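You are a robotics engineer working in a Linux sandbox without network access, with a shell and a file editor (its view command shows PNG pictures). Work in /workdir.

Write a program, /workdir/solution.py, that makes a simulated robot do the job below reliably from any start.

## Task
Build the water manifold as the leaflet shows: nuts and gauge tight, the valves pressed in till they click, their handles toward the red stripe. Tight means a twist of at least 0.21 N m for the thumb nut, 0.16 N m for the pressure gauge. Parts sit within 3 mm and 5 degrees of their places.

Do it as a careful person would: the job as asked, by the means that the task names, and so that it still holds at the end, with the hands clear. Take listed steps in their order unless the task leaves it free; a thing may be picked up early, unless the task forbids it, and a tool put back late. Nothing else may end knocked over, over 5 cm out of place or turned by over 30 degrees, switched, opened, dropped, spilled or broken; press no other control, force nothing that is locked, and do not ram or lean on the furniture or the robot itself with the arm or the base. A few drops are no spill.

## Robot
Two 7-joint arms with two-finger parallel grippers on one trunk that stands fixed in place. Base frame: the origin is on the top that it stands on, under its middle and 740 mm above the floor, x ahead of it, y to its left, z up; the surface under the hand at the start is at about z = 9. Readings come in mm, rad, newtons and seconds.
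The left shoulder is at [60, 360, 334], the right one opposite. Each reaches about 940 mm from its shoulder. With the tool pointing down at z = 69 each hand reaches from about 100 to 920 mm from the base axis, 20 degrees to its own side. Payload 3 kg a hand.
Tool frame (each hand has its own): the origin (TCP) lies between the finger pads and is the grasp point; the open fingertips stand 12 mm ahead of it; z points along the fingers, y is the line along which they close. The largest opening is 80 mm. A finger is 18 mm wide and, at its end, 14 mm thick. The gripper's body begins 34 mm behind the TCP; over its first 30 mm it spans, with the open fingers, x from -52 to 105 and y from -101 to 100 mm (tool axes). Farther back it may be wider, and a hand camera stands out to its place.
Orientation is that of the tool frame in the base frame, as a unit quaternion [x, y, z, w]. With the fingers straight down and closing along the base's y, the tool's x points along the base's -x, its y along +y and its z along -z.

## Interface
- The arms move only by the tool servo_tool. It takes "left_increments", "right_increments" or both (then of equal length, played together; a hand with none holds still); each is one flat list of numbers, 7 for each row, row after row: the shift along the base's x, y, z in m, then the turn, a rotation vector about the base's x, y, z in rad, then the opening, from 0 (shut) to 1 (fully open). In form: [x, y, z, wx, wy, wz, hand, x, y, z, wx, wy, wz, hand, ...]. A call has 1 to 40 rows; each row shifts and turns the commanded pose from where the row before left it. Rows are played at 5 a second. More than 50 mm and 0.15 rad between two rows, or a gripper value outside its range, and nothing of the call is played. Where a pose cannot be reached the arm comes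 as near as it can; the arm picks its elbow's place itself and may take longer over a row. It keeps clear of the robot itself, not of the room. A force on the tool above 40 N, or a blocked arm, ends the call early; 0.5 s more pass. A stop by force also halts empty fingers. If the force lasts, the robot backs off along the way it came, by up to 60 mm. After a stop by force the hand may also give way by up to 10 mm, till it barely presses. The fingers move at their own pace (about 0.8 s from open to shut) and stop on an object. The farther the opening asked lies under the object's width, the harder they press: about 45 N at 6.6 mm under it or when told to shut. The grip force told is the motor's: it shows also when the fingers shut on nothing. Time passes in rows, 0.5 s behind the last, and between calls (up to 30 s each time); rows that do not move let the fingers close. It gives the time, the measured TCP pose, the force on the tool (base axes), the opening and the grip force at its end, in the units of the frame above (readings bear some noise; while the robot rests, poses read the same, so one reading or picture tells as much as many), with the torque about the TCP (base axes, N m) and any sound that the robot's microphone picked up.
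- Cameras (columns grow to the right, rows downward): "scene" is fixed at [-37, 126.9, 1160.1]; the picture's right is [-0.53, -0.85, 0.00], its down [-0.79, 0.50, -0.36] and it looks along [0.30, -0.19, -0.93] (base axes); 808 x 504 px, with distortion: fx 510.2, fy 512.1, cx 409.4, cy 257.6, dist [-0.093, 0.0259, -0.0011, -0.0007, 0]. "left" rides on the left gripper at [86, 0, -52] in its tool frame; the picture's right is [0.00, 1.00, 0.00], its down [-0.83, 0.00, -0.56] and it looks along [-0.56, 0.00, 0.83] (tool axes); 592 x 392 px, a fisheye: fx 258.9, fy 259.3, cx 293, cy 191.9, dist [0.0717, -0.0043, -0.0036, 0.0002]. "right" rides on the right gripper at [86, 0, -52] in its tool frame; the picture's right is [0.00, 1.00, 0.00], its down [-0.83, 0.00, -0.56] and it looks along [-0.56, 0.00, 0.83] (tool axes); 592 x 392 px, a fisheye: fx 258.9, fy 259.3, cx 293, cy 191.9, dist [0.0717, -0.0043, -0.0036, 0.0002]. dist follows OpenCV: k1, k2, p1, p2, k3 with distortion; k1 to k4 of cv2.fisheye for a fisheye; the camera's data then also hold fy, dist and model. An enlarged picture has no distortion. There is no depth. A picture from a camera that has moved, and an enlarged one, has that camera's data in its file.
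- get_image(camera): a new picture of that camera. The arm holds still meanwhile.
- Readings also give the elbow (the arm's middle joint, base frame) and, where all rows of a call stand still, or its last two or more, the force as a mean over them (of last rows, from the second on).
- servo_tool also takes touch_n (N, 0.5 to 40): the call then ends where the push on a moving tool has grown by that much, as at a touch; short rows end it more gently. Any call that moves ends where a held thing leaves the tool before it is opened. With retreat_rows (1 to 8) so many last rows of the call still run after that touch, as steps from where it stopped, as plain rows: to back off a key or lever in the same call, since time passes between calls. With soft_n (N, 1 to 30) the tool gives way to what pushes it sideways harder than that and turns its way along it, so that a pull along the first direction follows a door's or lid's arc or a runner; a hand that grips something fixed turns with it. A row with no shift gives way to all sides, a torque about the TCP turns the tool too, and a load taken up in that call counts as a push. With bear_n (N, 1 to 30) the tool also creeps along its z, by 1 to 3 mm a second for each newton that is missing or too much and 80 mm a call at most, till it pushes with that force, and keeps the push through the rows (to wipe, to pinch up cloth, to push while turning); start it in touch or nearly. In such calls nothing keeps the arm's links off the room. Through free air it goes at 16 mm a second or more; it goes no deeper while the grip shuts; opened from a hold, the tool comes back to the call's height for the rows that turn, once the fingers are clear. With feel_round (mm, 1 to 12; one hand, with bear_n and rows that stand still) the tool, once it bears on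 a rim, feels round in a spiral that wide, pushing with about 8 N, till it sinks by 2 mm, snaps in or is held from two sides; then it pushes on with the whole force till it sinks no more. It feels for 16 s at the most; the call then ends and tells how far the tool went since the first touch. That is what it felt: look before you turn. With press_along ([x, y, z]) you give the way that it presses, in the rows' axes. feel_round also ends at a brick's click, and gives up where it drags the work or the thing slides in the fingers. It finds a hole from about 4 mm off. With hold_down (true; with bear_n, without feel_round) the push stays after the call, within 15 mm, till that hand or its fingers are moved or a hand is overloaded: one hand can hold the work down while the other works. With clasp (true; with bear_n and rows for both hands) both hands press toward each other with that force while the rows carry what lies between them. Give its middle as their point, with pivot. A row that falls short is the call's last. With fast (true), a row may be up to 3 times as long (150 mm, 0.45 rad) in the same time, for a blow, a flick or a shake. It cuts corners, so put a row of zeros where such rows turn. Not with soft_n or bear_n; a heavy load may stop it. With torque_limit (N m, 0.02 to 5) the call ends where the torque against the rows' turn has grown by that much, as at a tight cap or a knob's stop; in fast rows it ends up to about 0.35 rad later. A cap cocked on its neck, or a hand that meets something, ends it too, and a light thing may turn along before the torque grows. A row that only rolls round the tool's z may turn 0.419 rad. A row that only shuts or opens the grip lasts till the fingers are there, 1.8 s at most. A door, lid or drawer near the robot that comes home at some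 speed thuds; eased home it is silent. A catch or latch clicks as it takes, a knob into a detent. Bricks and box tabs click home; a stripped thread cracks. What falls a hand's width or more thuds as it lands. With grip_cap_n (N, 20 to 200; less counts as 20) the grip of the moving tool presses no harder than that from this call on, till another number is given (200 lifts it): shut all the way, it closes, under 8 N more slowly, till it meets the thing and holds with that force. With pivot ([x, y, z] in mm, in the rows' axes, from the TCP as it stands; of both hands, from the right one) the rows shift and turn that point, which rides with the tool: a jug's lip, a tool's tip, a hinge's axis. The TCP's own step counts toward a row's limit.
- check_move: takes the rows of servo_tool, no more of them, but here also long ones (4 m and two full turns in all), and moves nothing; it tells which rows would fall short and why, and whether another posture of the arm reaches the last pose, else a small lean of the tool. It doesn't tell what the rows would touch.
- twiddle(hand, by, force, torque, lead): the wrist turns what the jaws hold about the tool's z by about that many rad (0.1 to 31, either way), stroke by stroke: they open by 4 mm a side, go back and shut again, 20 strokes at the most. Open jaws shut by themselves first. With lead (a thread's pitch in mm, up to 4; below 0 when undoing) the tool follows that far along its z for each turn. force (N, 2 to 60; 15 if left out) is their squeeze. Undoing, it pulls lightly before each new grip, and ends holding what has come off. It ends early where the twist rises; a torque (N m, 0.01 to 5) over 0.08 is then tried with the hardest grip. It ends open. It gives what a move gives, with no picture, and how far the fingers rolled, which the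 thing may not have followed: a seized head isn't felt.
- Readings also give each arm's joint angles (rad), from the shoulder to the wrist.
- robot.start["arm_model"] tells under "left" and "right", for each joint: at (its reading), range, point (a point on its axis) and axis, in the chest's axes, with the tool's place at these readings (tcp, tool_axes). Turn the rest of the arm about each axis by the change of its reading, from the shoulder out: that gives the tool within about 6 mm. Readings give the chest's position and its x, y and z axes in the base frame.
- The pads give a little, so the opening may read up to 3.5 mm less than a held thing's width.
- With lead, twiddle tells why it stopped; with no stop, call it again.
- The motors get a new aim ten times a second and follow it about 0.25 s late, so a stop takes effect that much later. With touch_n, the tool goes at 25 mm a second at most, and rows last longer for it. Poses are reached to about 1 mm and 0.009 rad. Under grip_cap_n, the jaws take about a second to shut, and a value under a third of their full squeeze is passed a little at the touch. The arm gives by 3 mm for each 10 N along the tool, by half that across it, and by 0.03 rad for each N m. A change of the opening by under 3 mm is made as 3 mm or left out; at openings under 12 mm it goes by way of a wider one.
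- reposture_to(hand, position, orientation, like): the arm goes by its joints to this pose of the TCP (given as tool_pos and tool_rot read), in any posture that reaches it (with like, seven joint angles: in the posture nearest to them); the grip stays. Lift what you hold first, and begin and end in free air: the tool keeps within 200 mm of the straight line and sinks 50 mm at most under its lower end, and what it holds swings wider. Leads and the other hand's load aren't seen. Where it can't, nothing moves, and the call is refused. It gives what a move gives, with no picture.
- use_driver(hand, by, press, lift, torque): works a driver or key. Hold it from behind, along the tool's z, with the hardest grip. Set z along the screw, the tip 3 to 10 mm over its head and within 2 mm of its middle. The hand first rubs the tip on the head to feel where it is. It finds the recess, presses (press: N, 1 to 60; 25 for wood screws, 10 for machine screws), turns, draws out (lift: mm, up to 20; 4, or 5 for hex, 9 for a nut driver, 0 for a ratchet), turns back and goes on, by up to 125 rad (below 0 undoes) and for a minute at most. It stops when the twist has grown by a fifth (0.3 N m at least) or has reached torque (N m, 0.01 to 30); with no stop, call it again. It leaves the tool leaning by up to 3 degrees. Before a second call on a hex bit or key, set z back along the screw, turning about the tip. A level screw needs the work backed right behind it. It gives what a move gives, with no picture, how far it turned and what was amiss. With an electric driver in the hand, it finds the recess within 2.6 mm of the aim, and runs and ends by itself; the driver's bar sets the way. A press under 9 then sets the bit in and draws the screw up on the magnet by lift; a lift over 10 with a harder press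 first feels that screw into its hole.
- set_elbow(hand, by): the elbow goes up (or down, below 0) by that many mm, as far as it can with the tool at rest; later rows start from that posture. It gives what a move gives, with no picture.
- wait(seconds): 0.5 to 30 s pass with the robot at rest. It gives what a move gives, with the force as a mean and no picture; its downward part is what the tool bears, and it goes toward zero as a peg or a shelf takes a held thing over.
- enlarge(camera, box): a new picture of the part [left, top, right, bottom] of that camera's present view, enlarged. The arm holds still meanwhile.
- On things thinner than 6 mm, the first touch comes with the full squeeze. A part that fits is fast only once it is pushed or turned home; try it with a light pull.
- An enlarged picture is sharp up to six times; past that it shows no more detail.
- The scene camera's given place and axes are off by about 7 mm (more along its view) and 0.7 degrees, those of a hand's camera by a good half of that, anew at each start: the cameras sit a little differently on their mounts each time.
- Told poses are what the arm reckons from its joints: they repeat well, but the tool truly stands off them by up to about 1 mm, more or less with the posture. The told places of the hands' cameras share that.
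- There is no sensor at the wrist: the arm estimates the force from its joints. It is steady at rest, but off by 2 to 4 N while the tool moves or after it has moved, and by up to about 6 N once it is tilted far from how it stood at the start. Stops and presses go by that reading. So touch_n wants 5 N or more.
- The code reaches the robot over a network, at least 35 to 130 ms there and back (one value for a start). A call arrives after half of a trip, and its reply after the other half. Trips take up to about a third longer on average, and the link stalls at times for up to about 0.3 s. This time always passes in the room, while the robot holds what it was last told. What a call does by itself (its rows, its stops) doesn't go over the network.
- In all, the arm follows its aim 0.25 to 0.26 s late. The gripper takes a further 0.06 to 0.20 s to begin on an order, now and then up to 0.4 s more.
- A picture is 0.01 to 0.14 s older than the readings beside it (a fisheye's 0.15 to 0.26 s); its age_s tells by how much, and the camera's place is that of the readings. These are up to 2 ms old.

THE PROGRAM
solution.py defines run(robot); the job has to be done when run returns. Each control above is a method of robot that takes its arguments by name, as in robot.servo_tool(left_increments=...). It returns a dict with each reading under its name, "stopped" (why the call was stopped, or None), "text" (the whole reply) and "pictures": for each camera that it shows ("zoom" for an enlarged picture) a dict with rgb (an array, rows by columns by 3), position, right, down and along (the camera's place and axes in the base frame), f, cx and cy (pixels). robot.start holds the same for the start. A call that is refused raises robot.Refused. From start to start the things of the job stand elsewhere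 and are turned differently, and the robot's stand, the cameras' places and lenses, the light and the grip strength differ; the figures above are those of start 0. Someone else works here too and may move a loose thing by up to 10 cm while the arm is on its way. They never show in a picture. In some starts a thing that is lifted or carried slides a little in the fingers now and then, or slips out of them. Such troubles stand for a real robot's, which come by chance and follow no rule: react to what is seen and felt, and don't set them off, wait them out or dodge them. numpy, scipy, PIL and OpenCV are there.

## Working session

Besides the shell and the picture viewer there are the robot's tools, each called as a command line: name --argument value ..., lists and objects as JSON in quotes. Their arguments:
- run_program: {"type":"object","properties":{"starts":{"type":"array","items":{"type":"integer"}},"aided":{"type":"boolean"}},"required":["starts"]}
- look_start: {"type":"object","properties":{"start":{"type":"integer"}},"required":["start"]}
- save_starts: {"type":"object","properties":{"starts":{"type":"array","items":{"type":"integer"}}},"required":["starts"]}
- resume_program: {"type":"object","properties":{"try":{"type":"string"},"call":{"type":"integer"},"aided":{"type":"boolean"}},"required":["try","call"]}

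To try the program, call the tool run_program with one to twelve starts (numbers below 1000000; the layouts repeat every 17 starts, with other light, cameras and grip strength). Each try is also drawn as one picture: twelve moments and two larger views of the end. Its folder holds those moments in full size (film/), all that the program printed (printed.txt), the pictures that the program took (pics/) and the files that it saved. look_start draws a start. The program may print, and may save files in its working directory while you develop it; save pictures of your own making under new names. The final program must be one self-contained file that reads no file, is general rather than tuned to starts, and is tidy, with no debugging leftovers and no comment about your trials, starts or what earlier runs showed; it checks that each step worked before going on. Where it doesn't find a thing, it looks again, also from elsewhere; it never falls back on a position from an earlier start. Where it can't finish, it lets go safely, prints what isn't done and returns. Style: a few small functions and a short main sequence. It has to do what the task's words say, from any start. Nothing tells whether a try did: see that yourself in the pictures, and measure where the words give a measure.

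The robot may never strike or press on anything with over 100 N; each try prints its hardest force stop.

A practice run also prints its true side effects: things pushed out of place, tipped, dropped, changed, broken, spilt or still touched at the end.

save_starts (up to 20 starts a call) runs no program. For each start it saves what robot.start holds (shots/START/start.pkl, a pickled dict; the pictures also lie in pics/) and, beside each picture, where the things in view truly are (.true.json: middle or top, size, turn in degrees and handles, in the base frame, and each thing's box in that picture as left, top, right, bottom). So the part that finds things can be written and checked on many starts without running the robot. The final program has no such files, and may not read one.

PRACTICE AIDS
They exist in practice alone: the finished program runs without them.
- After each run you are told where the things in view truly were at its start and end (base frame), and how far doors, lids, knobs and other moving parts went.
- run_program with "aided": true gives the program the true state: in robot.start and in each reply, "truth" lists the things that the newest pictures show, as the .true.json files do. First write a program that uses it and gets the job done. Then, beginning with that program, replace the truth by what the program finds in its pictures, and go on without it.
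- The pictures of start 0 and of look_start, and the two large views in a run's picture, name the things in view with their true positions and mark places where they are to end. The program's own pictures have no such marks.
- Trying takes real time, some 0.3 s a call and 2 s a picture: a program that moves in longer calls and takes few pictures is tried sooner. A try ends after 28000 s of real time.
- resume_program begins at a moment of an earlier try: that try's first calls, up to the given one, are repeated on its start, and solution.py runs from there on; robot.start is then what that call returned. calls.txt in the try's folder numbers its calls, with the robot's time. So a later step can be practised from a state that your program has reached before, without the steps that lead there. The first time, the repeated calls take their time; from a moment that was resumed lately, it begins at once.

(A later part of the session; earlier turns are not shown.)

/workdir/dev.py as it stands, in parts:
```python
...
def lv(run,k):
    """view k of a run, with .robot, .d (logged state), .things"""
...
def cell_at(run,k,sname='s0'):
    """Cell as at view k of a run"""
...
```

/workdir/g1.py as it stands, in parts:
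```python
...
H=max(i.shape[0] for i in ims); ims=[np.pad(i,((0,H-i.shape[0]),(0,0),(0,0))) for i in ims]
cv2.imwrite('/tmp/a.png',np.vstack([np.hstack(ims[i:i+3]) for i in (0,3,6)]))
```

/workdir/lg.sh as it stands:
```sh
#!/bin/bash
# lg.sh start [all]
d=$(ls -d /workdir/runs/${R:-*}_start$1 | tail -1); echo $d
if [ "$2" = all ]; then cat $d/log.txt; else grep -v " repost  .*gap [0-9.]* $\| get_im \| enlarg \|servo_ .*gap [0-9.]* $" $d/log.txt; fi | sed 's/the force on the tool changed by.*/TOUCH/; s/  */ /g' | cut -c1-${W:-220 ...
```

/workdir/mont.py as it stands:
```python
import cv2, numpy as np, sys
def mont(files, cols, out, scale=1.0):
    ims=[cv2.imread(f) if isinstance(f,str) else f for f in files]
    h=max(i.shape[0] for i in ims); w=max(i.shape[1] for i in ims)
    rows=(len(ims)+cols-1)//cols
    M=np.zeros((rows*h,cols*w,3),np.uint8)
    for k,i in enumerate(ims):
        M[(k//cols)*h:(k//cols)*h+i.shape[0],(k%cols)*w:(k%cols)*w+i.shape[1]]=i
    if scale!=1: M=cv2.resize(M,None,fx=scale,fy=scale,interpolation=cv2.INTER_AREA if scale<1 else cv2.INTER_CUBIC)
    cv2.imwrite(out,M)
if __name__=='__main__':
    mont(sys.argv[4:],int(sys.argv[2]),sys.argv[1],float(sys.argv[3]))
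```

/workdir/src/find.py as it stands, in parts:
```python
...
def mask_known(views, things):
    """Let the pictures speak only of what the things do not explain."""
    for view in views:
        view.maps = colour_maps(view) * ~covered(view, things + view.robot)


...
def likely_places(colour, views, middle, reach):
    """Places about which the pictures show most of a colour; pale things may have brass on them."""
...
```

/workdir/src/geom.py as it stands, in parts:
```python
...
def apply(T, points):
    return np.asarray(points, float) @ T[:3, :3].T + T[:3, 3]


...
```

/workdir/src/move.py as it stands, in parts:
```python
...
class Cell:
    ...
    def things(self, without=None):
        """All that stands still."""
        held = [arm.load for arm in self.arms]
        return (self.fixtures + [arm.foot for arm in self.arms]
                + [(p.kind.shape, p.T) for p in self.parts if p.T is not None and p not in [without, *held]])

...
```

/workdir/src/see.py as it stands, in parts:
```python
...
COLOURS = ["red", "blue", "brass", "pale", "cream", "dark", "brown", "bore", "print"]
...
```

```bash
cd /workdir && R=029 W=150 ./lg.sh 73 all | grep -v "search\|^ \[" | grep -n -B12 -A6 "TROUBLE" | cut -c1-150 | head -110; cat src/kin.py | sed -n 1,98p | grep -n "def doubtful" -A14
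```

```text
169-178 323s/657 L repost [275.1 25.3 359.1] F [ 0.6 0.1 -0.7] gap 37.1 
170-179 325s/659 L repost [248.8 201.7 622.7] F [ 1.5 -0.4 0.9] gap 37.1 
171-180 328s/663 R repost [177.9 40.2 302.1] F [1.1 1.2 0.8] gap 30.2 
172-181 330s/664 R repost [520.9 -91.1 168.3] F [0.3 1.5 0.2] gap 30.2 
173-183 330s/666 R get_im [520.7 -90.8 168.5] F [0.4 1.3 0.1] gap 30.2 42
174-184 339s/682 L servo_ d=[0. 0. 0.] [249.1 201.1 622.5] F [ 1.4 -0.4 0.5] gap 37.1 
175-185 342s/684 R repost [ 434.9 -496.3 397.6] F [1.4 0.6 0. ] gap 30.2 
176-186 344s/688 L repost [ 299. -146. 385.] F [ 2. -0.2 1.1] gap 37.1 
177-187 346s/690 L repost [517.6 -35.4 74.2] F [0.7 1.2 2.1] gap 37.1 
178- # pick strap left 36 [ 0. 0. 15.] [ 0. 0. -1.] [ 0. 0. -1.]
179-190 347s/693 L enlarg {'box': [241, 72, 331, 298]} [517.8 -35.7 74.7] F [0.4 1.2 1.8] gap 37.1 43
180- # last look [ 0.05 -0.43 0.24] [0. 0. 0.11] q 0.04 ERR [-0.1 -0.9 -0.2] tilt 0/0
181: # TROUBLE the strap has been moved
182-191 349s/695 L repost [521.6 -71. 173.4] F [0.7 0.9 0. ] gap 37.1 
183-193 350s/697 L get_im [521.4 -70.8 172.9] F [ 0.7 0.8 -0.3] gap 37.1 44
184-194 354s/701 L repost [403.4 138.8 443.6] F [3.5 0.6 0.6] gap 37.1 
185-195 355s/702 L repost [248.7 201.6 622.6] F [ 0.9 -1. 0.6] gap 37.1 
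186-196 358s/705 R repost [520.9 -91.9 168. ] F [ 0.5 0.6 -0.4] gap 30.2 
187-198 359s/707 R get_im [520.8 -91.8 167.9] F [ 0.5 0.6 -0.3] gap 30.2 45
--
462-445 1233s/1926 R servo_ d=[0. 0. 0.] [256.1 16.3 195.2] F [3. 2.7 0. ] gap 79.4 
463-446 1235s/1927 R servo_ d=[0. 0. 0.] [256.1 16.3 195.2] F [3.3 2.7 0. ] gap 79.4 
464-447 1237s/1930 R repost [351.2 -11.7 257.4] F [ 2.6 2.5 -1.3] gap 79.4 
465-REFUSED right reposture_to was refused: it found no way there; nothing moved
466-448 1238s/1931 R servo_ d=[0. 0. 0.] [351.2 -11.7 257.3] F [ 2.5 2.3 -1.2] gap 79.4 
467-449 1239s/1932 R servo_ d=[0. 0. 0.] [351.2 -11.7 257.3] F [ 2.5 2.3 -1.3] gap 79.4 
468-450 1240s/1932 R servo_ d=[0. 0. 0.] [351.2 -11.7 257.3] F [ 2.3 2.3 -1.2] gap 79.4 
469-451 1249s/1942 R repost [ 383.8 -177.7 224.4] F [1.7 2. 1.6] gap 79.4 
470-452 1250s/1943 R repost [ 307.4 -182.5 116.9] F [1.5 1.4 1. ] gap 79.4 
471-453 1252s/1945 R repost [132.6 67.9 252. ] F [ 2.3 1.5 -1.2] gap 79.4 
472-REFUSED right reposture_to was refused: it found no way there; nothing moved
473-454 1253s/1946 R servo_ d=[0. 0. 0.] [133. 67.6 251.6] F [ 2.6 1.5 -0.7] gap 79.4 
474: # TROUBLE no way was found
475-455 1256s/1950 R repost [354.3 171.7 333.3] F [ 1.7 2.7 -1.1] gap 79.4 
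476-456 1259s/1953 R repost [ 434.3 -224.1 397.5] F [2.2 1.1 0.1] gap 79.4 
477-457 1262s/1956 L repost [147. -93. 154.5] F [ 1.2 -0.1 1.7] gap 30.2 
478-458 1265s/1958 L repost [ 211.6 -240.2 164.7] F [ 0.5 -1.1 1.7] gap 30.2 
479-460 1266s/1960 L get_im [ 211.6 -240.3 164.8] F [ 0.7 -1.2 1.6] gap 30.2 91
480-461 1269s/1963 L repost [ 246.1 -270.7 157.9] F [ 1.4 -0.2 2.6] gap 30.2 
--
494-474 1303s/2001 R servo_ d=[0. 0. 0.] [108.5 27.9 141.9] F [2. 2.4 0.1] gap 79.4 
495-475 1304s/2002 R servo_ d=[0. 0. 0.] [108.5 27.9 142. ] F [1.9 2.4 0. ] gap 79.4 
496-476 1305s/2003 R servo_ d=[0. 0. 0.] [108.5 27.9 141.9] F [1.9 2.3 0.1] gap 79.4 
497-477 1306s/2004 R servo_ d=[0. 0. 0.] [108.5 27.9 142. ] F [2. 2.4 0.1] gap 79.4 
498-478 1307s/2005 R servo_ d=[0. 0. 0.] [108.5 27.9 142. ] F [1.8 2.4 0.2] gap 79.4 
499-479 1309s/2006 R servo_ d=[0. 0. 0.] [108.5 27.9 141.9] F [1.9 2.6 0.2] gap 79.4 
500-480 1316s/2016 R repost [343.2 -22.2 126.4] F [ 2.7 1. -0.2] gap 79.4 
501-481 1318s/2018 R repost [147.4 69.5 134.3] F [ 2.8 1.4 -0.7] gap 79.4 
502-482 1320s/2019 R repost [195.4 -36.1 92.6] F [ 2.1 2. -0.4] gap 79.4 
503-483 1321s/2020 R repost [183.3 -40.6 91. ] F [2.1 2.2 0. ] gap 79.4 
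504-484 1322s/2022 R repost [ 239.3 -146.6 92. ] F [2. 2.9 0.6] gap 79.4 
505-REFUSED right reposture_to was refused: it found no way there; nothing moved
506: # TROUBLE no way was found
507-485 1326s/2027 R repost [222.7 216. 307.2] F [ 1.9 2.5 -0.5] gap 79.4 
508-486 1328s/2029 R repost [366.2 62.8 137.5] F [1.3 2.3 0.4] gap 79.4 
509-487 1331s/2032 R repost [ 570.8 -515.3 358.5] F [1.2 2.3 0.4] gap 79.4 
510-488 1333s/2034 R repost [ 272.2 -783.9 473.2] F [2. 0.9 0.1] gap 79.4 
511-489 1338s/2038 L repost [ 233.2 -408.2 160.3] F [ 1.5 -0.9 0.2] gap 30.2 
512-491 1339s/2040 L get_im [ 233.1 -408.1 160. ] F [ 2. -1. 0.4] gap 30.2 93
--
590-564 1479s/2252 R servo_ d=[0. 0. 0.] [356.2 -48. 192.3] F [ 2.5 2.2 -0.3] gap 78.1 
591-565 1486s/2258 R repost [177.1 163.1 167.2] F [ 3.2 1.3 -0.3] gap 78.1 
592-REFUSED right reposture_to was refused: it found no way there; nothing moved
593-566 1487s/2259 R servo_ d=[0. 0. 0.] [177.3 163.1 167.2] F [ 3.1 1.2 -0.4] gap 78.1 
594-567 1488s/2260 R servo_ d=[0. 0. 0.] [177.3 163. 167.2] F [ 3.3 1.1 -0.5] gap 78.1 
595-568 1490s/2262 R repost [169.1 14.4 116.5] F [ 1.9 0.7 -0.2] gap 78.1 
596-REFUSED right reposture_to was refused: it found no way there; nothing moved
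597-569 1491s/2263 R servo_ d=[0. 0. 0.] [169.3 14.4 116.6] F [2.1 1.5 0.2] gap 78.1 
598-570 1492s/2264 R servo_ d=[0. 0. 0.] [169.4 14.4 116.6] F [2.1 1.6 0.1] gap 78.1 
599-571 1497s/2271 R repost [184.7 120.4 128. ] F [ 3.2 1. -1. ] gap 78.1 
600-572 1500s/2273 R repost [230.6 -1.6 125.7] F [1.8 0.8 0.2] gap 78.1 
601-REFUSED right reposture_to was refused: it found no way there; nothing moved
602: # TROUBLE no way was found
603-573 1502s/2277 R repost [ 594.6 -488.8 318.7] F [2.2 2.2 1.4] gap 78.1 
604-574 1505s/2279 R repost [ 343.9 -739.8 474. ] F [ 2.5 1.5 -1.5] gap 78.1 
605-575 1508s/2281 L repost [ 244.2 -251.3 159.8] F [0.2 1.6 0. ] gap 28.1 
606-577 1508s/2283 L get_im [ 244.3 -251.1 160.3] F [ 0.1 1. -0.1] gap 28.1 106
607-578 1512s/2285 L repost [ 214.8 -202.8 157.3] F [ 0.6 -2.6 0. ] gap 28.1 
608-580 1513s/2287 L get_im [ 215.1 -202.8 157.3] F [ 0.5 -2.6 0.1] gap 28.1 107
609- # drag blue valve left [ 206.97 -247.54 12.22] [-45. 77.94 0. ]
610-581 1529s/2321 L servo_ d=[0. 0. 0.] [ 215. -202.8 157.3] F [ 0.4 -2.7 -0.1] gap 0.0 
611-582 1531s/2323 L repost [ 201.7 -247.2 96.4] F [1. 0.3 2.6] gap 0.0 
612-584 1536s/2327 L servo_ {'touch_n': 6} d=[ 0. 0. -80.] [ 202. -247.7 36.5] F [ 0.2 -0.8 2.5] gap 0.0 stopped in row 22 (left hand): TOUCH
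613-585 1543s/2336 L servo_ {'bear_n': 7, 'press_along': [0, 0, -1]} d=[-45. 77.94 0. ] [ 156.5 -170.8 36.5] F [ 1.3 -0.7 9.9] gap 0.0 
614-586 1545s/2337 L servo_ d=[ 0. 0. 60.] [ 156.1 -168.9 92.8] F [-0.1 0.2 1.2] gap 0.0 
615: # TROUBLE the blue valve lay in a tight spot
616-587 1547s/2340 R repost [ 354.3 -578. 729.2] F [ 2.4 2.1 -0.9] gap 78.1 
617-588 1549s/2341 R repost [ 342.5 -304.6 629.7] F [ 2.6 1. -0.9] gap 78.1 
618-589 1550s/2342 R repost [ 218.3 -170.7 622.2] F [2.7 0.6 0.4] gap 78.1 
619-590 1552s/2345 L repost [ 166.3 -170.8 134.3] F [ 0.4 -0.4 0.4] gap 0.0 
620-591 1553s/2345 L repost [ 170.6 -169.4 164.1] F [ 1.5 -1.2 0.6] gap 0.0 
621-593 1554s/2347 L get_im [ 170.5 -169.8 164.3] F [ 1.6 -1.5 0.5] gap 0.0 108
53:    def doubtful(self, q):
54-        """The added cost of swinging to a posture: it may fold the wrist onto the shoulder, or have failed lately."""
55-        return (25 * (q[..., 3] + np.maximum(0.2 * np.abs(np.sin(q[..., 2])), 0.17 * (q[..., 5] < 0)) > 3.0)
56-                + sum(np.where(np.abs(q - shunned)[..., :4].max(-1) < 0.1, np.inf, 0) for shunned in self.shunned))
57-
58-    def postures(self, goals):
59-        """For each goal the postures that reach it, at many rolls of the last joint (nan: none)."""
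60-        (tool,), (points,), (axes,) = self.forward(np.zeros((1, 7)))
61-        signs, roll = axes.sum(1).round(), np.linspace(self.low[6], self.high[6], 48)
62-        unroll = np.array([tool[:3, :3] @ apply(spin(-axes[6], angle), np.eye(3)).T for angle in roll])
63-        R = goals[:, None, :3, :3] @ unroll
64-        wrist = goals[:, None, :3, 3] + R @ (points[5] - points[6]) + (goals[:, None, :3, :3] @ ((points[6] - tool[:3, 3]) @ tool[:3, :3]))
65-        x, y, z = np.einsum("nkij,nki->jnk", R, points[1] - wrist)
66-        upper, lower = (points[[1, 5]] - points[3]) @ [1, 0, 1j]
67-        with np.errstate(invalid="ignore"):
```

```bash
cd /workdir && R=029 W=150 ./lg.sh 80 all | grep -v "search\|^ \[" | grep -n -B7 -A7 "TROUBLE\|slipped" | cut -c1-170 | head -130
```

```text
130- # pick strap left 36 [ 1.29 0. 17.83] [-0.26 0. -0.97] [-0.24 -0.09 -0.97]
131-142 276s/592 L enlarg {'box': [248, 66, 338, 313]} [300.4 856.9 76.2] F [1.4 0.2 1.6] gap 36.0 35
132- # last look [0.72 0.59 0.39] [ 0. -0. -0.04] q 0.99 ERR [ 1. -0.1 -0.2] tilt 0/0
133-143 278s/594 L servo_ {'touch_n': 8} d=[ -9.3 -2.69 -38.68] [290.7 855.2 37.3] F [ 0.3 -0.6 -0.4] gap 36.0 
134-144 280s/596 L servo_ {'touch_n': 8} d=[ -4.45 -2.81 -19.1 ] [285.7 852.1 18. ] F [0.1 0.3 0.7] gap 36.0 
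135-145 281s/597 L servo_ d=[0. 0. 0.] [285.8 852.1 18. ] F [0.2 0.3 0.6] gap 23.5 
136-146 282s/599 L servo_ {'touch_n': 15} d=[ 0. 0. 15.] [286.1 852.5 33.2] F [ 0.2 1.8 -1. ] gap 23.5 
137:REFUSED left the strap has slipped out
138: # TROUBLE the strap has slipped out
139-147 286s/604 L servo_ d=[0. 0. 0.] [293.4 855. 89.7] F [ 1. 0.3 -2. ] gap 0.0 
140-148 289s/606 L servo_ {'touch_n': 15} d=[ 0. 0. 60.] [293.7 854.9 149.7] F [-0.1 0.5 0.5] gap 0.0 
141-149 291s/608 L servo_ d=[0. 0. 0.] [293.6 855.1 149.7] F [-0.1 0.5 0.5] gap 79.9 
142-150 293s/609 L repost [320.4 849.9 250.1] F [0.8 1.4 1.4] gap 79.9 
143-152 294s/611 L get_im [320.2 850. 249.9] F [0. 1.4 0.9] gap 79.9 36
144-153 297s/614 L repost [276.8 749.1 227.3] F [0.4 1.3 1.8] gap 79.9 
145-155 298s/615 L get_im [276.9 749.1 227.2] F [-0.1 1.4 1.7] gap 79.9 37
--
418- # hold blue valve [ 0.22 0.23 -0.09] [0.03 0.11 0.02] q 0.77 ERR [-0.4 0.5 0.5] tilt 42/43
419-413 1130s/1750 L repost [602.2 364.9 400.4] F [ 0.1 -1.2 -0.7] gap 23.5 
420-414 1132s/1753 L repost [385.8 401. 158.9] F [ 0.7 2.1 -0.7] gap 23.5 
421-416 1133s/1756 L get_im [385.8 401. 158.9] F [ 0.8 2.1 -0.7] gap 23.5 88
422- # hold blue valve [0.4 0.09 0.71] [ 0.01 -0.13 0.01] q 0.20 ERR [3.5 0.3 4.7] tilt 0/2
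423- # slid? [ 3.45 -0.25 5.43] [0.03 2.05 0.01] q 0.70 score 0.52 ERR [ 0.6 -0. 1.1] tilt 2/2
424-417 1140s/1768 L servo_ {'touch_n': 15} d=[ 0. 0. 57.09] [385.6 400.9 216.1] F [0. 2.3 0.3] gap 23.5 
425: # TROUBLE the blue valve has slid in the fingers
426-418 1141s/1770 L servo_ d=[0. 0. 0.] [385.5 400.9 215.9] F [0.1 2.3 0.3] gap 23.5 
427- # meet 15 [0. 0. 4.5] [-1. 0. 0.] [[ 0.25 -0.73 -0.64]
428-419 1143s/1774 R servo_ d=[0. 0. 0.] [387.9 -76.1 146. ] F [ 0.9 -0.8 -2.2] gap 26.5 
429-420 1147s/1778 R repost [ 452.6 -291.1 397.3] F [ 0.6 0.1 -1.2] gap 26.5 
430-421 1150s/1784 L repost [447.5 125.5 210.5] F [ 0.1 -2.1 -2.1] gap 23.1 
431-422 1153s/1787 L repost [363.9 -20.6 149.3] F [ 1. -4.3 0. ] gap 23.1 
432-423 1155s/1790 R repost [397.6 -89.5 151.3] F [ 0.8 -1. 0.7] gap 26.5 
--
513-497 1287s/2002 L servo_ {'touch_n': 20} d=[ 0.08 -0.01 60.41] [ 232.8 -185.9 92.2] F [ 1. 0.7 -0.4] gap 14.3 
514-499 1288s/2005 L get_im [ 232.9 -186. 92. ] F [ 1. 0.7 -0.4] gap 14.3 104
515- # hold blue valve [-0.12 -0.17 -0.14] [0. 0.03 0.03] q 0.48 ERR [-1.1 0.2 0.3] tilt 90/91
516- # slid? [-5.23 -0.18 2.98] [-0. -1.58 0.12] q 0.87 score 0.68 ERR [-6. 1.6 -1.9] tilt 88/91
517- # meet 23 [ 0. 0. 44.] [ 0. 0. -1.] [[ 0.31 -0.57 -0.76]
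518-500 1294s/2018 R servo_ d=[0. 0. 0.] [ 405.6 -160.9 397.5] F [-0.2 1.1 -0.4] gap 34.7 
519-501 1296s/2021 R repost [ 452.9 -291.3 397.2] F [-0.1 0. -1.3] gap 34.7 
520:REFUSED left the blue valve has slipped out
521-502 1300s/2026 L repost [ 263.7 -145.5 74.8] F [-0.9 0.5 -0.5] gap 0.0 
522-503 1301s/2027 L repost [ 262.8 -141.2 74.9] F [-1. -0.5 -0.5] gap 0.0 
523-504 1305s/2030 L repost [ 357.6 -108.9 119.7] F [-0.1 -3.7 -1.1] gap 0.0 
524-505 1307s/2032 R repost [ 382.4 -187.6 183.4] F [ 1.4 -1.5 -0.9] gap 34.7 
525-507 1308s/2034 R enlarg {'box': [251, 150, 341, 262]} [ 382.4 -187.6 183.4] F [ 1.1 -1.4 -0.7] gap 34.7 105
526: # TROUBLE the blue valve has slipped out
527-509 1310s/2036 L servo_ d=[0. 0. 0.] [ 357.5 -109. 119.6] F [-0.1 -3.7 -1.2] gap 0.0 
528-510 1314s/2038 L servo_ {'touch_n': 15} d=[ 0. 0. 60.] [ 356.4 -108.4 179. ] F [-1.4 -4.1 0.9] gap 0.0 
529-511 1316s/2040 L servo_ d=[0. 0. 0.] [ 356.5 -108.5 178.9] F [-1.3 -4.1 1. ] gap 79.9 
530-512 1318s/2044 L repost [584.7 272.4 267.8] F [ 1.9 -0.1 1.6] gap 79.9 
531-513 1320s/2045 L repost [452.6 428.7 397.4] F [0. 0.4 0.3] gap 79.9 
532-514 1323s/2047 R repost [377.1 -90.1 251.1] F [0.6 1.2 0.6] gap 34.7 
533-516 1324s/2049 R get_im [377.2 -90.2 250.6] F [0.8 0.9 0.7] gap 34.7 106
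--
618-600 1475s/2266 L repost [316.4 665.2 397.7] F [ 0.7 0.5 -0.8] gap 26.2 
619-601 1479s/2277 R repost [373. 257.4 485.2] F [ 0.1 0.4 -1.4] gap 23.5 
620-602 1481s/2280 R repost [385.6 289.1 158.7] F [0.4 0.9 0.1] gap 23.1 
621-604 1482s/2282 R get_im [385.8 288.9 159.2] F [0.3 1. 0.1] gap 23.1 123
622- # hold blue valve [ 0.05 0.02 -0.11] [-0. 0.02 -0.02] q 0.25 ERR [ 2.4 -0.3 6.7] tilt 0/1
623- # slid? [2.67 0.3 5.39] [ 0. -0.87 0.05] q 0.65 score 0.47 ERR [-0.7 -0.1 1.1] tilt 1/1
624-605 1488s/2292 R servo_ {'touch_n': 15} d=[ 0. 0. 57.09] [386.1 289.1 216.6] F [ 0.3 -0.1 -1.4] gap 23.1 
625: # TROUBLE the blue valve has slid in the fingers
626-606 1489s/2293 R servo_ d=[0. 0. 0.] [386.1 289. 216.3] F [ 0.3 -0.2 -1.4] gap 23.1 
627- # meet 15 [0. 0. 4.5] [0.87 0.5 0. ] [[ -0.18 0.56 -0.81]
628-607 1491s/2297 L servo_ d=[0. 0. 0.] [316.2 665.3 397.6] F [ 0.5 0.6 -0.7] gap 26.2 
629-608 1496s/2304 R repost [384.5 -45. 161.4] F [ 0.2 -1. -0.9] gap 23.1 
630-609 1500s/2310 L repost [484.4 160.9 243.2] F [ 0.3 -3.6 -2.4] gap 26.2 
631-610 1501s/2312 L repost [374.7 26.4 157.3] F [ 0.2 -3.2 -0.7] gap 26.2 
632-612 1502s/2314 L enlarg {'box': [247, 185, 337, 305]} [374.5 26.7 157.4] F [ 0.2 -3.7 -1.3] gap 26.2 124
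--
689-666 1599s/2468 R servo_ d=[0. 0. 0.] [402.4 60.5 150.4] F [2.3 0.1 0.7] gap 20.7 
690-667 1600s/2471 L servo_ d=[0. 0. 0.] [388.7 82.5 150.9] F [ 1.3 -4.4 0.4] gap 47.3 
691-668 1602s/2473 L servo_ d=[-48.9 6.51 34.15] [339.5 89.4 184.9] F [ 1. -3.9 0.4] gap 47.3 
692-670 1603s/2475 R get_im [402. 60.4 150. ] F [ 0.8 -1. -0.7] gap 20.7 136
693- # hold red valve [ 0.07 -0.1 -0.05] [0.02 0.05 0.02] q 0.75 ERR [ 0.4 -0.2 -0.1] tilt 70/70
694-671 1606s/2480 L repost [461.9 344.8 472.5] F [ 1. -3.3 0.3] gap 47.3 
695-672 1609s/2483 L repost [259. 705.5 397.4] F [-0.1 0.9 -0.3] gap 47.3 
696: # TROUBLE the right arm has no room there
697-673 1610s/2484 R servo_ d=[0. 0. 0.] [402.1 60.4 150. ] F [ 0.8 -1.1 -0.6] gap 20.7 
698-674 1612s/2486 L repost [195.7 734.6 397.5] F [0.9 0.3 0.3] gap 47.3 
699: # TROUBLE the right arm has no room there
700-675 1613s/2488 R servo_ d=[0. 0. 0.] [402. 60.5 150. ] F [ 1.1 -1.2 -0.6] gap 20.7 
701: # TROUBLE the right arm has no room there
702-676 1614s/2490 R servo_ d=[0. 0. 0.] [402. 60.5 150. ] F [ 1.2 -1.2 -0.6] gap 20.7 
703-677 1620s/2500 R repost [219.7 -49. 124.3] F [ 0.8 0.8 -0.4] gap 20.7 
704-678 1625s/2506 R servo_ {'touch_n': 6} d=[ 0. 0. -63.57] [219.5 -48.8 66.7] F [-0.4 -0.1 0.9] gap 20.7 stopped in row 22 (right hand): TOUCH
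705-679 1626s/2507 R servo_ d=[0. 0. 0.] [219.5 -48.9 66.6] F [-0.2 0. 0.3] gap 32.6 
706-680 1628s/2509 R servo_ d=[-10.93 10.94 57.97] [208.1 -38.4 125.4] F [1.4 1.1 0.6] gap 32.6 
707-681 1630s/2510 R repost [207.7 -6.9 183.6] F [ 0.3 -1.2 -0.1] gap 32.6 
708-683 1631s/2512 R get_im [207.9 -7.1 183.3] F [ 0.3 -1.1 -0.1] gap 32.6 137
```

```bash
cd /workdir && R=029 W=150 ./lg.sh 70 all | grep -v "^ \[\|repost" | awk '/SAVED s2/,/SAVED s4/' | grep -n -B45 -A25 "TROUBLE" | cut -c1-150 | head -110; cat src/find.py
```

```text
28-178 338s/720 L get_im [307.5 94.5 122.3] F [ 0.2 -1.2 -0.9] gap 30.4 41
29-183 347s/730 R get_im [291.7 93.7 195.7] F [-2. -0.5 -1.3] gap 36.8 42
30- # sits strap [ 0.15 -0.79 -0.01] [ 0.44 -0.03 -0.03] q 0.90 ERR [ 0.1 0.2 -0.3] tilt 1/0
31-SAVED s3 call 183
32-191 363s/752 L get_im [ 217.1 -299.4 171. ] F [0.3 0. 0.9] gap 30.4 43
33-195 367s/758 L get_im [ 237.1 -347.2 171. ] F [ 0.1 -1.7 0.8] gap 30.4 44
34- # search strap [ 258.31 -356.71 11.9 ] [-0. 1. 0.] score -0.33 ERR [ -31.7 -450.7 -44.1] tilt 90/0
35- # search gauge [ 225.9 -322.06 20.91] [-0. 0. 1.] score 1.54 ERR [ 1.9 -0.1 -0.1] tilt 0/0
36- # search strap [ 100.74 -300.25 23.62] [ 0.27 0.77 -0.58] score 0.41 ERR [-189.3 -394.2 -32.4] tilt 125/0
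37-201 382s/781 L get_im [ 244.8 -254.8 226.9] F [ 0.3 -2.7 -0.1] gap 30.4 45
38-206 390s/789 R get_im [ 310.6 -438. 194.5] F [-0.7 -0.3 -0.1] gap 36.8 46
39- # search strap [ 355.75 -382.47 31.7 ] [-0. 1. -0.] score 0.51 ERR [ 65.7 -476.5 -24.3] tilt 90/0
40-209 399s/804 R get_im [ 159.9 -542.7 296. ] F [-1.6 0.5 -1.4] gap 36.8 47
41-212 402s/808 R get_im [ 467.4 -486.4 295.7] F [-1.9 -1. -1.5] gap 36.8 48
42-216 408s/814 R get_im [ 455. -162.4 296.6] F [-1.1 0. -1.8] gap 36.8 49
43-220 414s/820 R get_im [ 159. -148.5 296.1] F [-0.4 -1.2 -0.8] gap 36.8 50
44-225 423s/829 R get_im [185. 126.7 297. ] F [-0.8 -1.4 -0.5] gap 36.8 51
45-228 426s/833 R get_im [466.9 85.1 297.3] F [-3.4 -0.8 -1.1] gap 36.8 52
46-232 433s/840 L get_im [452.5 363.7 296.8] F [ 0.2 -1.4 0. ] gap 30.4 53
47-239 445s/859 R get_im [243.7 374.6 281.4] F [-2.1 -0.7 -0.9] gap 36.8 54
48- # search strap [ 529.52 -344.88 12.04] [ 0. 1. -0.] score 0.21 ERR [ 239.5 -438.9 -44. ] tilt 90/0
49-246 463s/879 L get_im [ 261.4 -177.7 250. ] F [-0.6 -0.1 0.6] gap 30.4 55
50-249 466s/884 L get_im [295.5 -68.2 227.4] F [ 0.7 -1.3 -1. ] gap 30.4 56
51- # search strap [ 465.18 -178.59 11.88] [-0. 1. 0.] score 0.28 ERR [ 175.2 -272.6 -44.1] tilt 90/0
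52-253 476s/899 R get_im [ 225.1 -511.4 295.9] F [-0.7 0.2 -1.1] gap 36.8 57
53-257 481s/905 R get_im [ 513.4 -480. 296.4] F [-2.1 -1.4 -2.2] gap 36.8 58
54-261 486s/910 R get_im [ 511.8 -171.5 296.5] F [-0.1 -0.2 -2. ] gap 36.8 59
55-264 491s/915 R get_im [ 220.3 -148. 296.6] F [-0.9 -1. -2.7] gap 36.8 60
56-268 495s/921 L get_im [200.9 67.3 296.1] F [ 0.1 -2. 0.4] gap 30.4 61
57-271 498s/924 L get_im [456.2 63.8 296.9] F [-1. -1.1 1.2] gap 30.4 62
58-274 502s/928 L get_im [496.1 373.6 296.4] F [ 0.5 -0.1 -1.1] gap 30.4 63
59-277 505s/936 L get_im [232.9 431.7 296.7] F [ 1.7 -2.1 -0.4] gap 30.4 64
60- # search strap [ 450.01 -101.73 12.04] [-0. 1. -0.] score 0.29 ERR [ 160. -195.7 -44. ] tilt 90/0
61-280 515s/952 R get_im [ 315.9 -165.8 250.7] F [ 0. -1.3 -1.8] gap 36.8 65
62-285 525s/962 L get_im [313.7 -70.8 227.3] F [ 0.5 -0.3 0. ] gap 30.4 66
63- # search strap [ 428.71 -166.72 52.38] [-0.14 0.85 0.5 ] score 0.25 ERR [ 138.7 -260.7 -3.6] tilt 60/0
64-289 533s/972 R get_im [ 206.6 -578.4 295.5] F [-2.6 -0.1 -1.5] gap 36.8 67
65-293 538s/977 R get_im [ 473.2 -517. 295.8] F [-1.4 -0.5 0. ] gap 36.8 68
66-296 540s/980 R get_im [ 468. -212.7 295.9] F [ 0.4 -0.1 -1.6] gap 36.8 69
67-299 544s/984 R get_im [ 187.4 -211.8 295.8] F [-1.4 -0.5 -1.1] gap 36.8 70
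68-303 550s/990 R get_im [167.2 96. 296.7] F [-0.2 -1.1 -1.3] gap 36.8 71
69-307 555s/995 L get_im [398.8 8.6 296.1] F [-1.8 -0.1 0.9] gap 30.4 72
70-310 558s/998 L get_im [457. 291.4 296.5] F [-0.3 -0.6 0.1] gap 30.4 73
71-316 568s/1008 R get_im [238.6 265.5 281. ] F [-0.9 -0.8 -1.8] gap 36.8 74
72- # search strap [ 421.97 -148.86 12.05] [ 0. 1. -0.] score 0.40 ERR [ 132. -242.9 -44. ] tilt 90/0
73: # TROUBLE no strap is to be seen
74-319 578s/1024 R get_im [ 303. -150.4 250.2] F [-0.8 -1.1 -1.2] gap 36.8 75
75-325 589s/1035 L get_im [309. -69.4 227.6] F [ 0. -0.3 0.6] gap 30.4 76
76- # search strap [ 73.48 -232.18 11.99] [ 0. 1. -0.] score 0.47 ERR [-216.5 -326.2 -44. ] tilt 90/0
77-328 595s/1044 R get_im [ 231.5 -454.7 296.4] F [-0.8 -1.1 -0.9] gap 36.8 77
78-332 601s/1050 R get_im [ 500.7 -402.4 296.1] F [-0.2 0. -2.1] gap 36.8 78
79-336 607s/1056 R get_im [ 499.5 -100.2 296.4] F [-1.8 -0.2 -1.6] gap 36.8 79
80-339 611s/1061 R get_im [200.5 -86.6 296.2] F [ 0.6 0.5 -1.1] gap 36.8 80
81-344 618s/1068 L get_im [189.1 110.8 296.1] F [-0.2 -0.1 0.3] gap 30.4 81
82-347 622s/1072 L get_im [470.2 109.9 296. ] F [-1.4 -0.1 -0.1] gap 30.4 82
83-350 625s/1077 L get_im [516.3 465.7 296.6] F [ 1.3 -0.7 -0.8] gap 30.4 83
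84-353 629s/1082 L get_im [232.2 485.3 297.1] F [ 0.7 -1.6 -0.9] gap 30.4 84
85- # search strap [584.32 356.26 8.52] [0. 0. 1.] score 1.29 ERR [-0.7 0.3 -0.5] tilt 0/0
86-356 641s/1098 L get_im [584.4 320.7 172.5] F [-0.4 -0.4 -0.2] gap 30.4 85
87-359 645s/1103 L get_im [529.7 347.6 167.4] F [0.3 0. 0.5] gap 30.4 86
88- # search strap [584.9 357.21 8.37] [-0. 0. 1.] score 1.43 ERR [-0.1 1.2 -0.6] tilt 0/0
89-360 652s/1112 L servo_ d=[0. 0. 0.] [529.7 347.6 167.3] F [0.3 0. 0.6] gap 36.4 
90- # pick strap left 36 [ 0. 0. 15.] [ 0. 0. -1.] [-0. -0. -1.]
91-364 654s/1115 L enlarg {'box': [244, 61, 334, 291]} [585.1 357.7 74.8] F [0.1 0.4 0. ] gap 36.4 87
92- # last look [0.17 0.19 0.12] [-0. -0. -0.06] q 0.99 ERR [ 0.1 1.4 -0.5] tilt 0/0
93-365 656s/1117 L servo_ {'touch_n': 8} d=[ -0.04 -0.29 -39.78] [584.4 357.6 34.9] F [-0.3 -0.8 0.6] gap 36.4 
94-366 658s/1119 L servo_ {'touch_n': 8} d=[ 0.66 -0.2 -19.88] [585.8 356.7 14.8] F [-0.2 -0.4 0.5] gap 36.4 
95-367 659s/1120 L servo_ d=[0. 0. 0.] [585.8 356.7 14.8] F [-0.9 -0.4 2.9] gap 23.4 
96-368 661s/1122 L servo_ {'touch_n': 15} d=[ 0. 0. 15.] [585.8 356.8 29.9] F [-0.2 0.1 -2. ] gap 23.4 
97-369 664s/1126 L servo_ {'touch_n': 20} d=[ 0.11 0.15 76.69] [585.7 356.9 107. ] F [ 0.1 -1. -1.9] gap 23.4 
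98-371 665s/1128 L get_im [585.7 356.8 107. ] F [ 0.1 -1. -1.9] gap 23.4 88


# ---------------------------------------------------------------- finding things


def mask_known(views, things):
    """Let the pictures speak only of what the things do not explain."""
    for view in views:
        view.maps = colour_maps(view) * ~covered(view, things + view.robot)


def rest_poses(kind, places):
    """The ways a part can lie with its main piece over each of the places."""
    poses = []
    for up in kind.ups:
        tilt = pose(turn=Rotation.align_vectors([Z], [up])[0].as_matrix())
        middle, lowest = apply(tilt, kind.heart), apply(tilt, kind.corners)[:, 2].min()
        poses += [spin(Z, k * np.pi / 12) @ shift(-middle[0], -middle[1], -lowest) @ tilt for k in range(24)]
    return (np.array([pose(place) for place in places])[:, None] @ poses).reshape(-1, 4, 4)


def best_poses(looks, views, poses, slack):
    """The three best matches that differ, from the given beginnings."""
    return looks.distinct(views, looks.climb(views, looks.distinct(views, poses, 14), slack), 3)


def grid(middle, reach, step):
    xs, ys = (np.arange(-r, r + 1, step) for r in reach)
    return np.stack(np.broadcast_arrays(xs[:, None], ys, 0), -1) + np.multiply(middle, (1, 1, 0))


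def find_fixture(looks, views, middle, reach):
    """The pose of something large that stands about square to the robot."""
    poses = np.array([pose(place, Z * angle) for place in grid(middle, reach, 20).reshape(-1, 3)
                      for angle in np.radians(np.arange(-30, 31, 10))])
    T = best_poses(looks, views, poses, LEVEL)[0]
    return T if looks.share(views, T) > 0.2 else None


def likely_places(colour, views, middle, reach):
    """Places about which the pictures show most of a colour; pale things may have brass on them."""
    points, layers = grid(middle, reach, 4), [COLOURS.index(c) for c in (colour, "brass" if colour == "pale" else colour)]
    votes = np.zeros(points.shape[:2])
    for height in (14, 32, 60):
        total, weight = np.zeros((2, *points.shape[:2]))
        for view in views:
            pixels = view.project(points + Z * height)
            value = view.sample(view.maps[..., layers].max(2), pixels) * view.inside(pixels)
            nearness = (300 / norm(points - view.T[:3, 3], axis=2)) ** 4
            total, weight = total + value * nearness, weight + (value != 0) * nearness
        shown = ndimage.gaussian_filter(np.maximum(total / (weight + 0.03), 0), 3.3)
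        votes = np.maximum(votes, shown - 0.7 * ndimage.gaussian_filter(shown, 10) - height / 1000)
    peaks = (votes == ndimage.maximum_filter(votes, 7)) & (votes > 0.08)
    return points[peaks][np.argsort(-votes[peaks])]


def search(kind, views, others, places, *known):
    """The pose of the part of a kind that matches best about one of the places, or None."""
    def judged(T, slack):
        near = sorted(views, key=lambda view: -kind.match([view], T[None])[0][0])[:3]
        T, quality = kind.fit(near, T, others, slack, (5, 3, 2))
        unlikely = 0.2 * (slack is FREE) + max(0, abs(gaps(kind.shape, T, others)[0]) - 3) / 25
        return kind.share(views, T) + quality - unlikely, T

    floors = [(solids[:1], T) for solids, T in others if solids is TABLE or solids is BLOCK or solids is PLATE]
    places = places * [1, 1, 0] + 300 * Z
    places[:, 2] -= first_hit(floors, places, np.tile(-Z, (len(places), 1)))[0]
    poses = best_poses(kind, views, np.array([*rest_poses(kind, places), *known]), LEVEL)
    found = [judged(T, LEVEL) for T in poses]
    if max(score for score, _ in found) < 1.3:
        turns = [pose(turn=R) @ pose(-kind.heart) for R in Rotation.random(500, random_state=2).as_matrix()]
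        middles = np.array([pose(apply(poses[0], kind.heart) * [1, 1, 0] + Z * height) for height in (20, 35, 50, 75)])
        found += [judged(T, FREE) for T in best_poses(kind, views, (middles[:, None] @ turns).reshape(-1, 4, 4), FREE)]
    score, T = max(found, key=lambda pair: pair[0])
    note("search", kind.name, apply(T, kind.centre), T[2, :3], "score %.2f" % score, err(None, kind, T))
    return T if score > 0.68 else None


def find_plate(cell):
    looks = Looks(PLATE, 14)
    for arm, place in zip([*cell.arms, cell.arms[0]], [(340, 40, 0), (340, -200, 0), (340, 300, 0)]):
        view = cell.look(go_look(cell, [arm], place, 420, (0.1,)))
        mask_known([view], cell.fixtures)
        if (T := find_fixture(looks, [view], (330, 30, 0), (140, 440))) is not None:
            cell.plate = Part(Looks(PLATE, 6), looks.fit([view], T, [], LEVEL, (10, 6, 4))[0])
            cell.fixtures += [(PLATE, cell.plate.T), (WALLS, cell.plate.T)]
            cell.unseen.pop()
            return
    raise Trouble("the mounting plate is not to be seen")


def calibrate(cell, arm):
    """Learn from pictures of the plate how the hand's camera sits on its mount, and where the plate is."""
    plate, views = cell.plate, []
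    for y, distance, lean in ((0, 330, 0.0), (-70, 240, 0.45), (70, 250, 0.5), (-30, 260, 0.25)):
        def unlike_before(tools, ways):
            return 8 * (1 - ways[:, 2]) + sum(2 * np.maximum(0, tools[:, :3, 0] @ view.tool[:3, 0])
                                              + 2 * ways @ unit(view.T[:3, 3] - plate.T[:3, 3]) for view in views)

        with contextlib.suppress(Trouble):
            go_look(cell, [arm], apply(plate.T, (0, y, 30)), distance, (lean, lean + 0.3, lean + 0.55), unlike_before)
            views.append(cell.look(arm, apply(plate.T, list(itertools.product((-92, 92), (-150, 150), (18, 60))))))
    if len(views) < 2:
        raise Trouble(f"the {arm.name} camera cannot be brought to the plate")

    def state(x):
        return pose(x[:3] / 3, x[3:6] / 1500), plate.kind.moved(plate.T, LEVEL @ x[6:])

    def misfits(x):
        mount, T = state(x)
        return np.concatenate([misfit(view, found, T, view.told @ mount) for view, found in zip(views, edges)])

    x = np.zeros(12)
    for reach in (20, 14, 10, 7, 7, 4, 4, 2, 1.2):
        edges = [find_edges(view, PLATE, state(x)[1], view.robot, reach, 3) for view in views]
        x = robust_fit(misfits, x, np.concatenate([found[3] for found in edges]), reach)
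        for view in views:
            view.T = view.told @ state(x)[0]
    note("calib", arm.name, len(views), x[:3] / 3, np.degrees(x[3:6] / 1500), state(x)[1][:3, 3], np.median(np.abs(misfits(x))))
    if np.median(np.abs(misfits(x))) > 0.7:
        raise Trouble(f"the pictures of the {arm.name} camera do not fit the plate")
    arm.mount, plate.T[:] = state(x)


def overview(cell, offset=(0, 0)):
    """Pictures of the whole bench."""
    views = []
    for x, y in ((-110, -450), (170, -450), (170, -150), (-110, -150), (-110, 150), (170, 150), (170, 450), (-110, 450)):
        with contextlib.suppress(Trouble):
            place = apply(cell.plate.T, (x + offset[0], y + offset[1], 0))
            views.append(cell.look(go_look(cell, cell.arms, place, 380, (0.0, 0.3, 0.55), lambda _, ways: 18 * (1 - ways[:, 2]))))
    return views


def find_parts(cell, views, middle, reach):
    """Seek the parts whose place is not known."""
    mask_known(views, cell.things())
    for part in cell.parts:
        if part.T is None and len(places := likely_places(part.kind.colour, views, middle, reach)[:24]):
            part.T = search(part.kind, views, cell.things(), places)
            for view in views if part.T is not None else []:
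                view.maps *= ~covered(view, [(part.kind.shape, part.T)])


def survey(cell):
    """Find the plate, what stands about it, and the parts."""
    persist(cell, find_plate)
    for arm in cell.arms:
        persist(cell, calibrate, arm)
    views = overview(cell)
    mask_known(views, cell.things())
    for shape, step, place, reach in ((BLOCK, 14, (60, -340, 0), (80, 80)), (LEAFLET, 24, (260, 0, 0), (100, 160))):
        looks = Looks(shape, step)
        if (T := find_fixture(looks, views, apply(cell.plate.T, place), reach)) is None:
            raise Trouble("the parts' block or the leaflet is not to be seen")
        cell.fixtures.append((shape, looks.fit(views, T, cell.things(), LEVEL, (10, 5, 3))[0]))
        note("fixture", (inv(cell.plate.T) @ cell.fixtures[-1][1])[:3, 3], np.degrees(rotvec(cell.fixtures[-1][1])))
    cell.unseen.clear()
    cell.parts = [Part(kinds()[name]) for name, count in COUNTS.items() for _ in range(count)]
    find_parts(cell, views, apply(cell.plate.T, (40, 0, 0)), (340, 720))


COUNTS = {"red bar": 1, "blue bar": 1, "red valve": 3, "blue valve": 3, "strap": 2, "gauge": 1, "nut": 2}
```

```bash
cd /workdir && export OMP_NUM_THREADS=1 OPENBLAS_NUM_THREADS=1 && grep "search" runs/029_start70/log.txt | head -14 | cut -c1-140; cat > a_.py <<'E'
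from dev import *
run='runs/029_start70'
ims=[]
for k in (53,63,73,83):
    v=lv(run,k); cell=cell_at(run,k)
    mask_known([v],cell.things())
    m=v.maps[...,COLOURS.index('pale')]
    ims.append(np.hstack([v.rgb[...,::-1],np.dstack([(m*127+128).astype(np.uint8)]*3)]))
cv2.imwrite('/tmp/a.png',np.vstack(ims))
for ks in (range(47,55),range(57,65),range(67,75),range(77,85)):
    vs=[lv(run,k) for k in ks]; cell=cell_at(run,ks[-1]); mask_known(vs,cell.things())
    P=likely_places('pale',vs,apply(cell.plate.T,(40,0,0)),(400,740))
    print(len(P),[(i,p[:2]) for i,p in enumerate(P) if norm(p[:2]-(585,356))<70])
E
python3 a_.py
```

```text
  # search red bar [294.3  291.53  22.61] [ 0. -0.  1.] score 1.60 ERR [-0.7 -0.5 -0.4] tilt 0/0
  # search blue bar [307.63 215.09  22.86] [ 0. -0.  1.] score 1.31 ERR [-0.4 -0.9 -0.1] tilt 0/0
  # search red valve [ 500.32 -258.07   12.42] [ 0.  1. -0.] score 1.38 ERR [-0.7 -1.1  0.4] tilt 90/91
  # search red valve [ 504.98 -401.11   12.4 ] [0. 1. 0.] score 1.30 ERR [-1.  -0.1  0.4] tilt 90/91
  # search red valve [ 458.78 -166.63   18.71] [ 1.    0.03 -0.03] score 1.11 ERR [-0.2 -0.6  0.7] tilt 91/91
  # search blue valve [ 404.33 -543.75   12.2 ] [-0.  1.  0.] score 1.33 ERR [-0.7 -0.8  0.2] tilt 90/91
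  # search blue valve [ 520.12 -328.69   12.34] [0. 1. 0.] score 1.25 ERR [-0.9 -0.7  0.3] tilt 90/91
  # search blue valve [ 516.68 -564.29   12.27] [-0.  1. -0.] score 1.27 ERR [-1.3 -1.3  0.3] tilt 90/91
  # search strap [331.25 498.13   8.52] [0. 0. 1.] score 1.41 ERR [-0.8  0.1 -0.5] tilt 0/0
  # search strap [ 182.02 -341.76   11.88] [ 0.  1. -0.] score 0.71 ERR [-403.  -697.8    2.9] tilt 90/0
  # search gauge [ 222.92 -321.89   20.87] [0. 0. 1.] score 1.34 ERR [-1.1  0.1 -0.1] tilt 0/0
  # search nut [ 402.27 -396.97   29.08] [ 0. -0.  1.] score 1.48 ERR [-0.7  0.  -0.9] tilt 0/0
  # search nut [ 396.94 -331.93   29.18] [0. 0. 1.] score 1.28 ERR [-0.1 -0.9 -0.8] tilt 0/0
  # search red bar [295.32 292.65  22.17] [-0.  0.  1.] score 1.56 ERR [ 0.3  0.7 -0.8] tilt 0/0
21 [(11, array([613.61, 348.04])), (12, array([545.61, 372.04])), (19, array([553.61, 332.04]))]
22 [(12, array([545.61, 372.04])), (13, array([625.61, 344.04]))]
17 [(11, array([565.61, 364.04])), (13, array([613.61, 348.04]))]
28 [(19, array([545.61, 372.04])), (23, array([625.61, 344.04]))]
```

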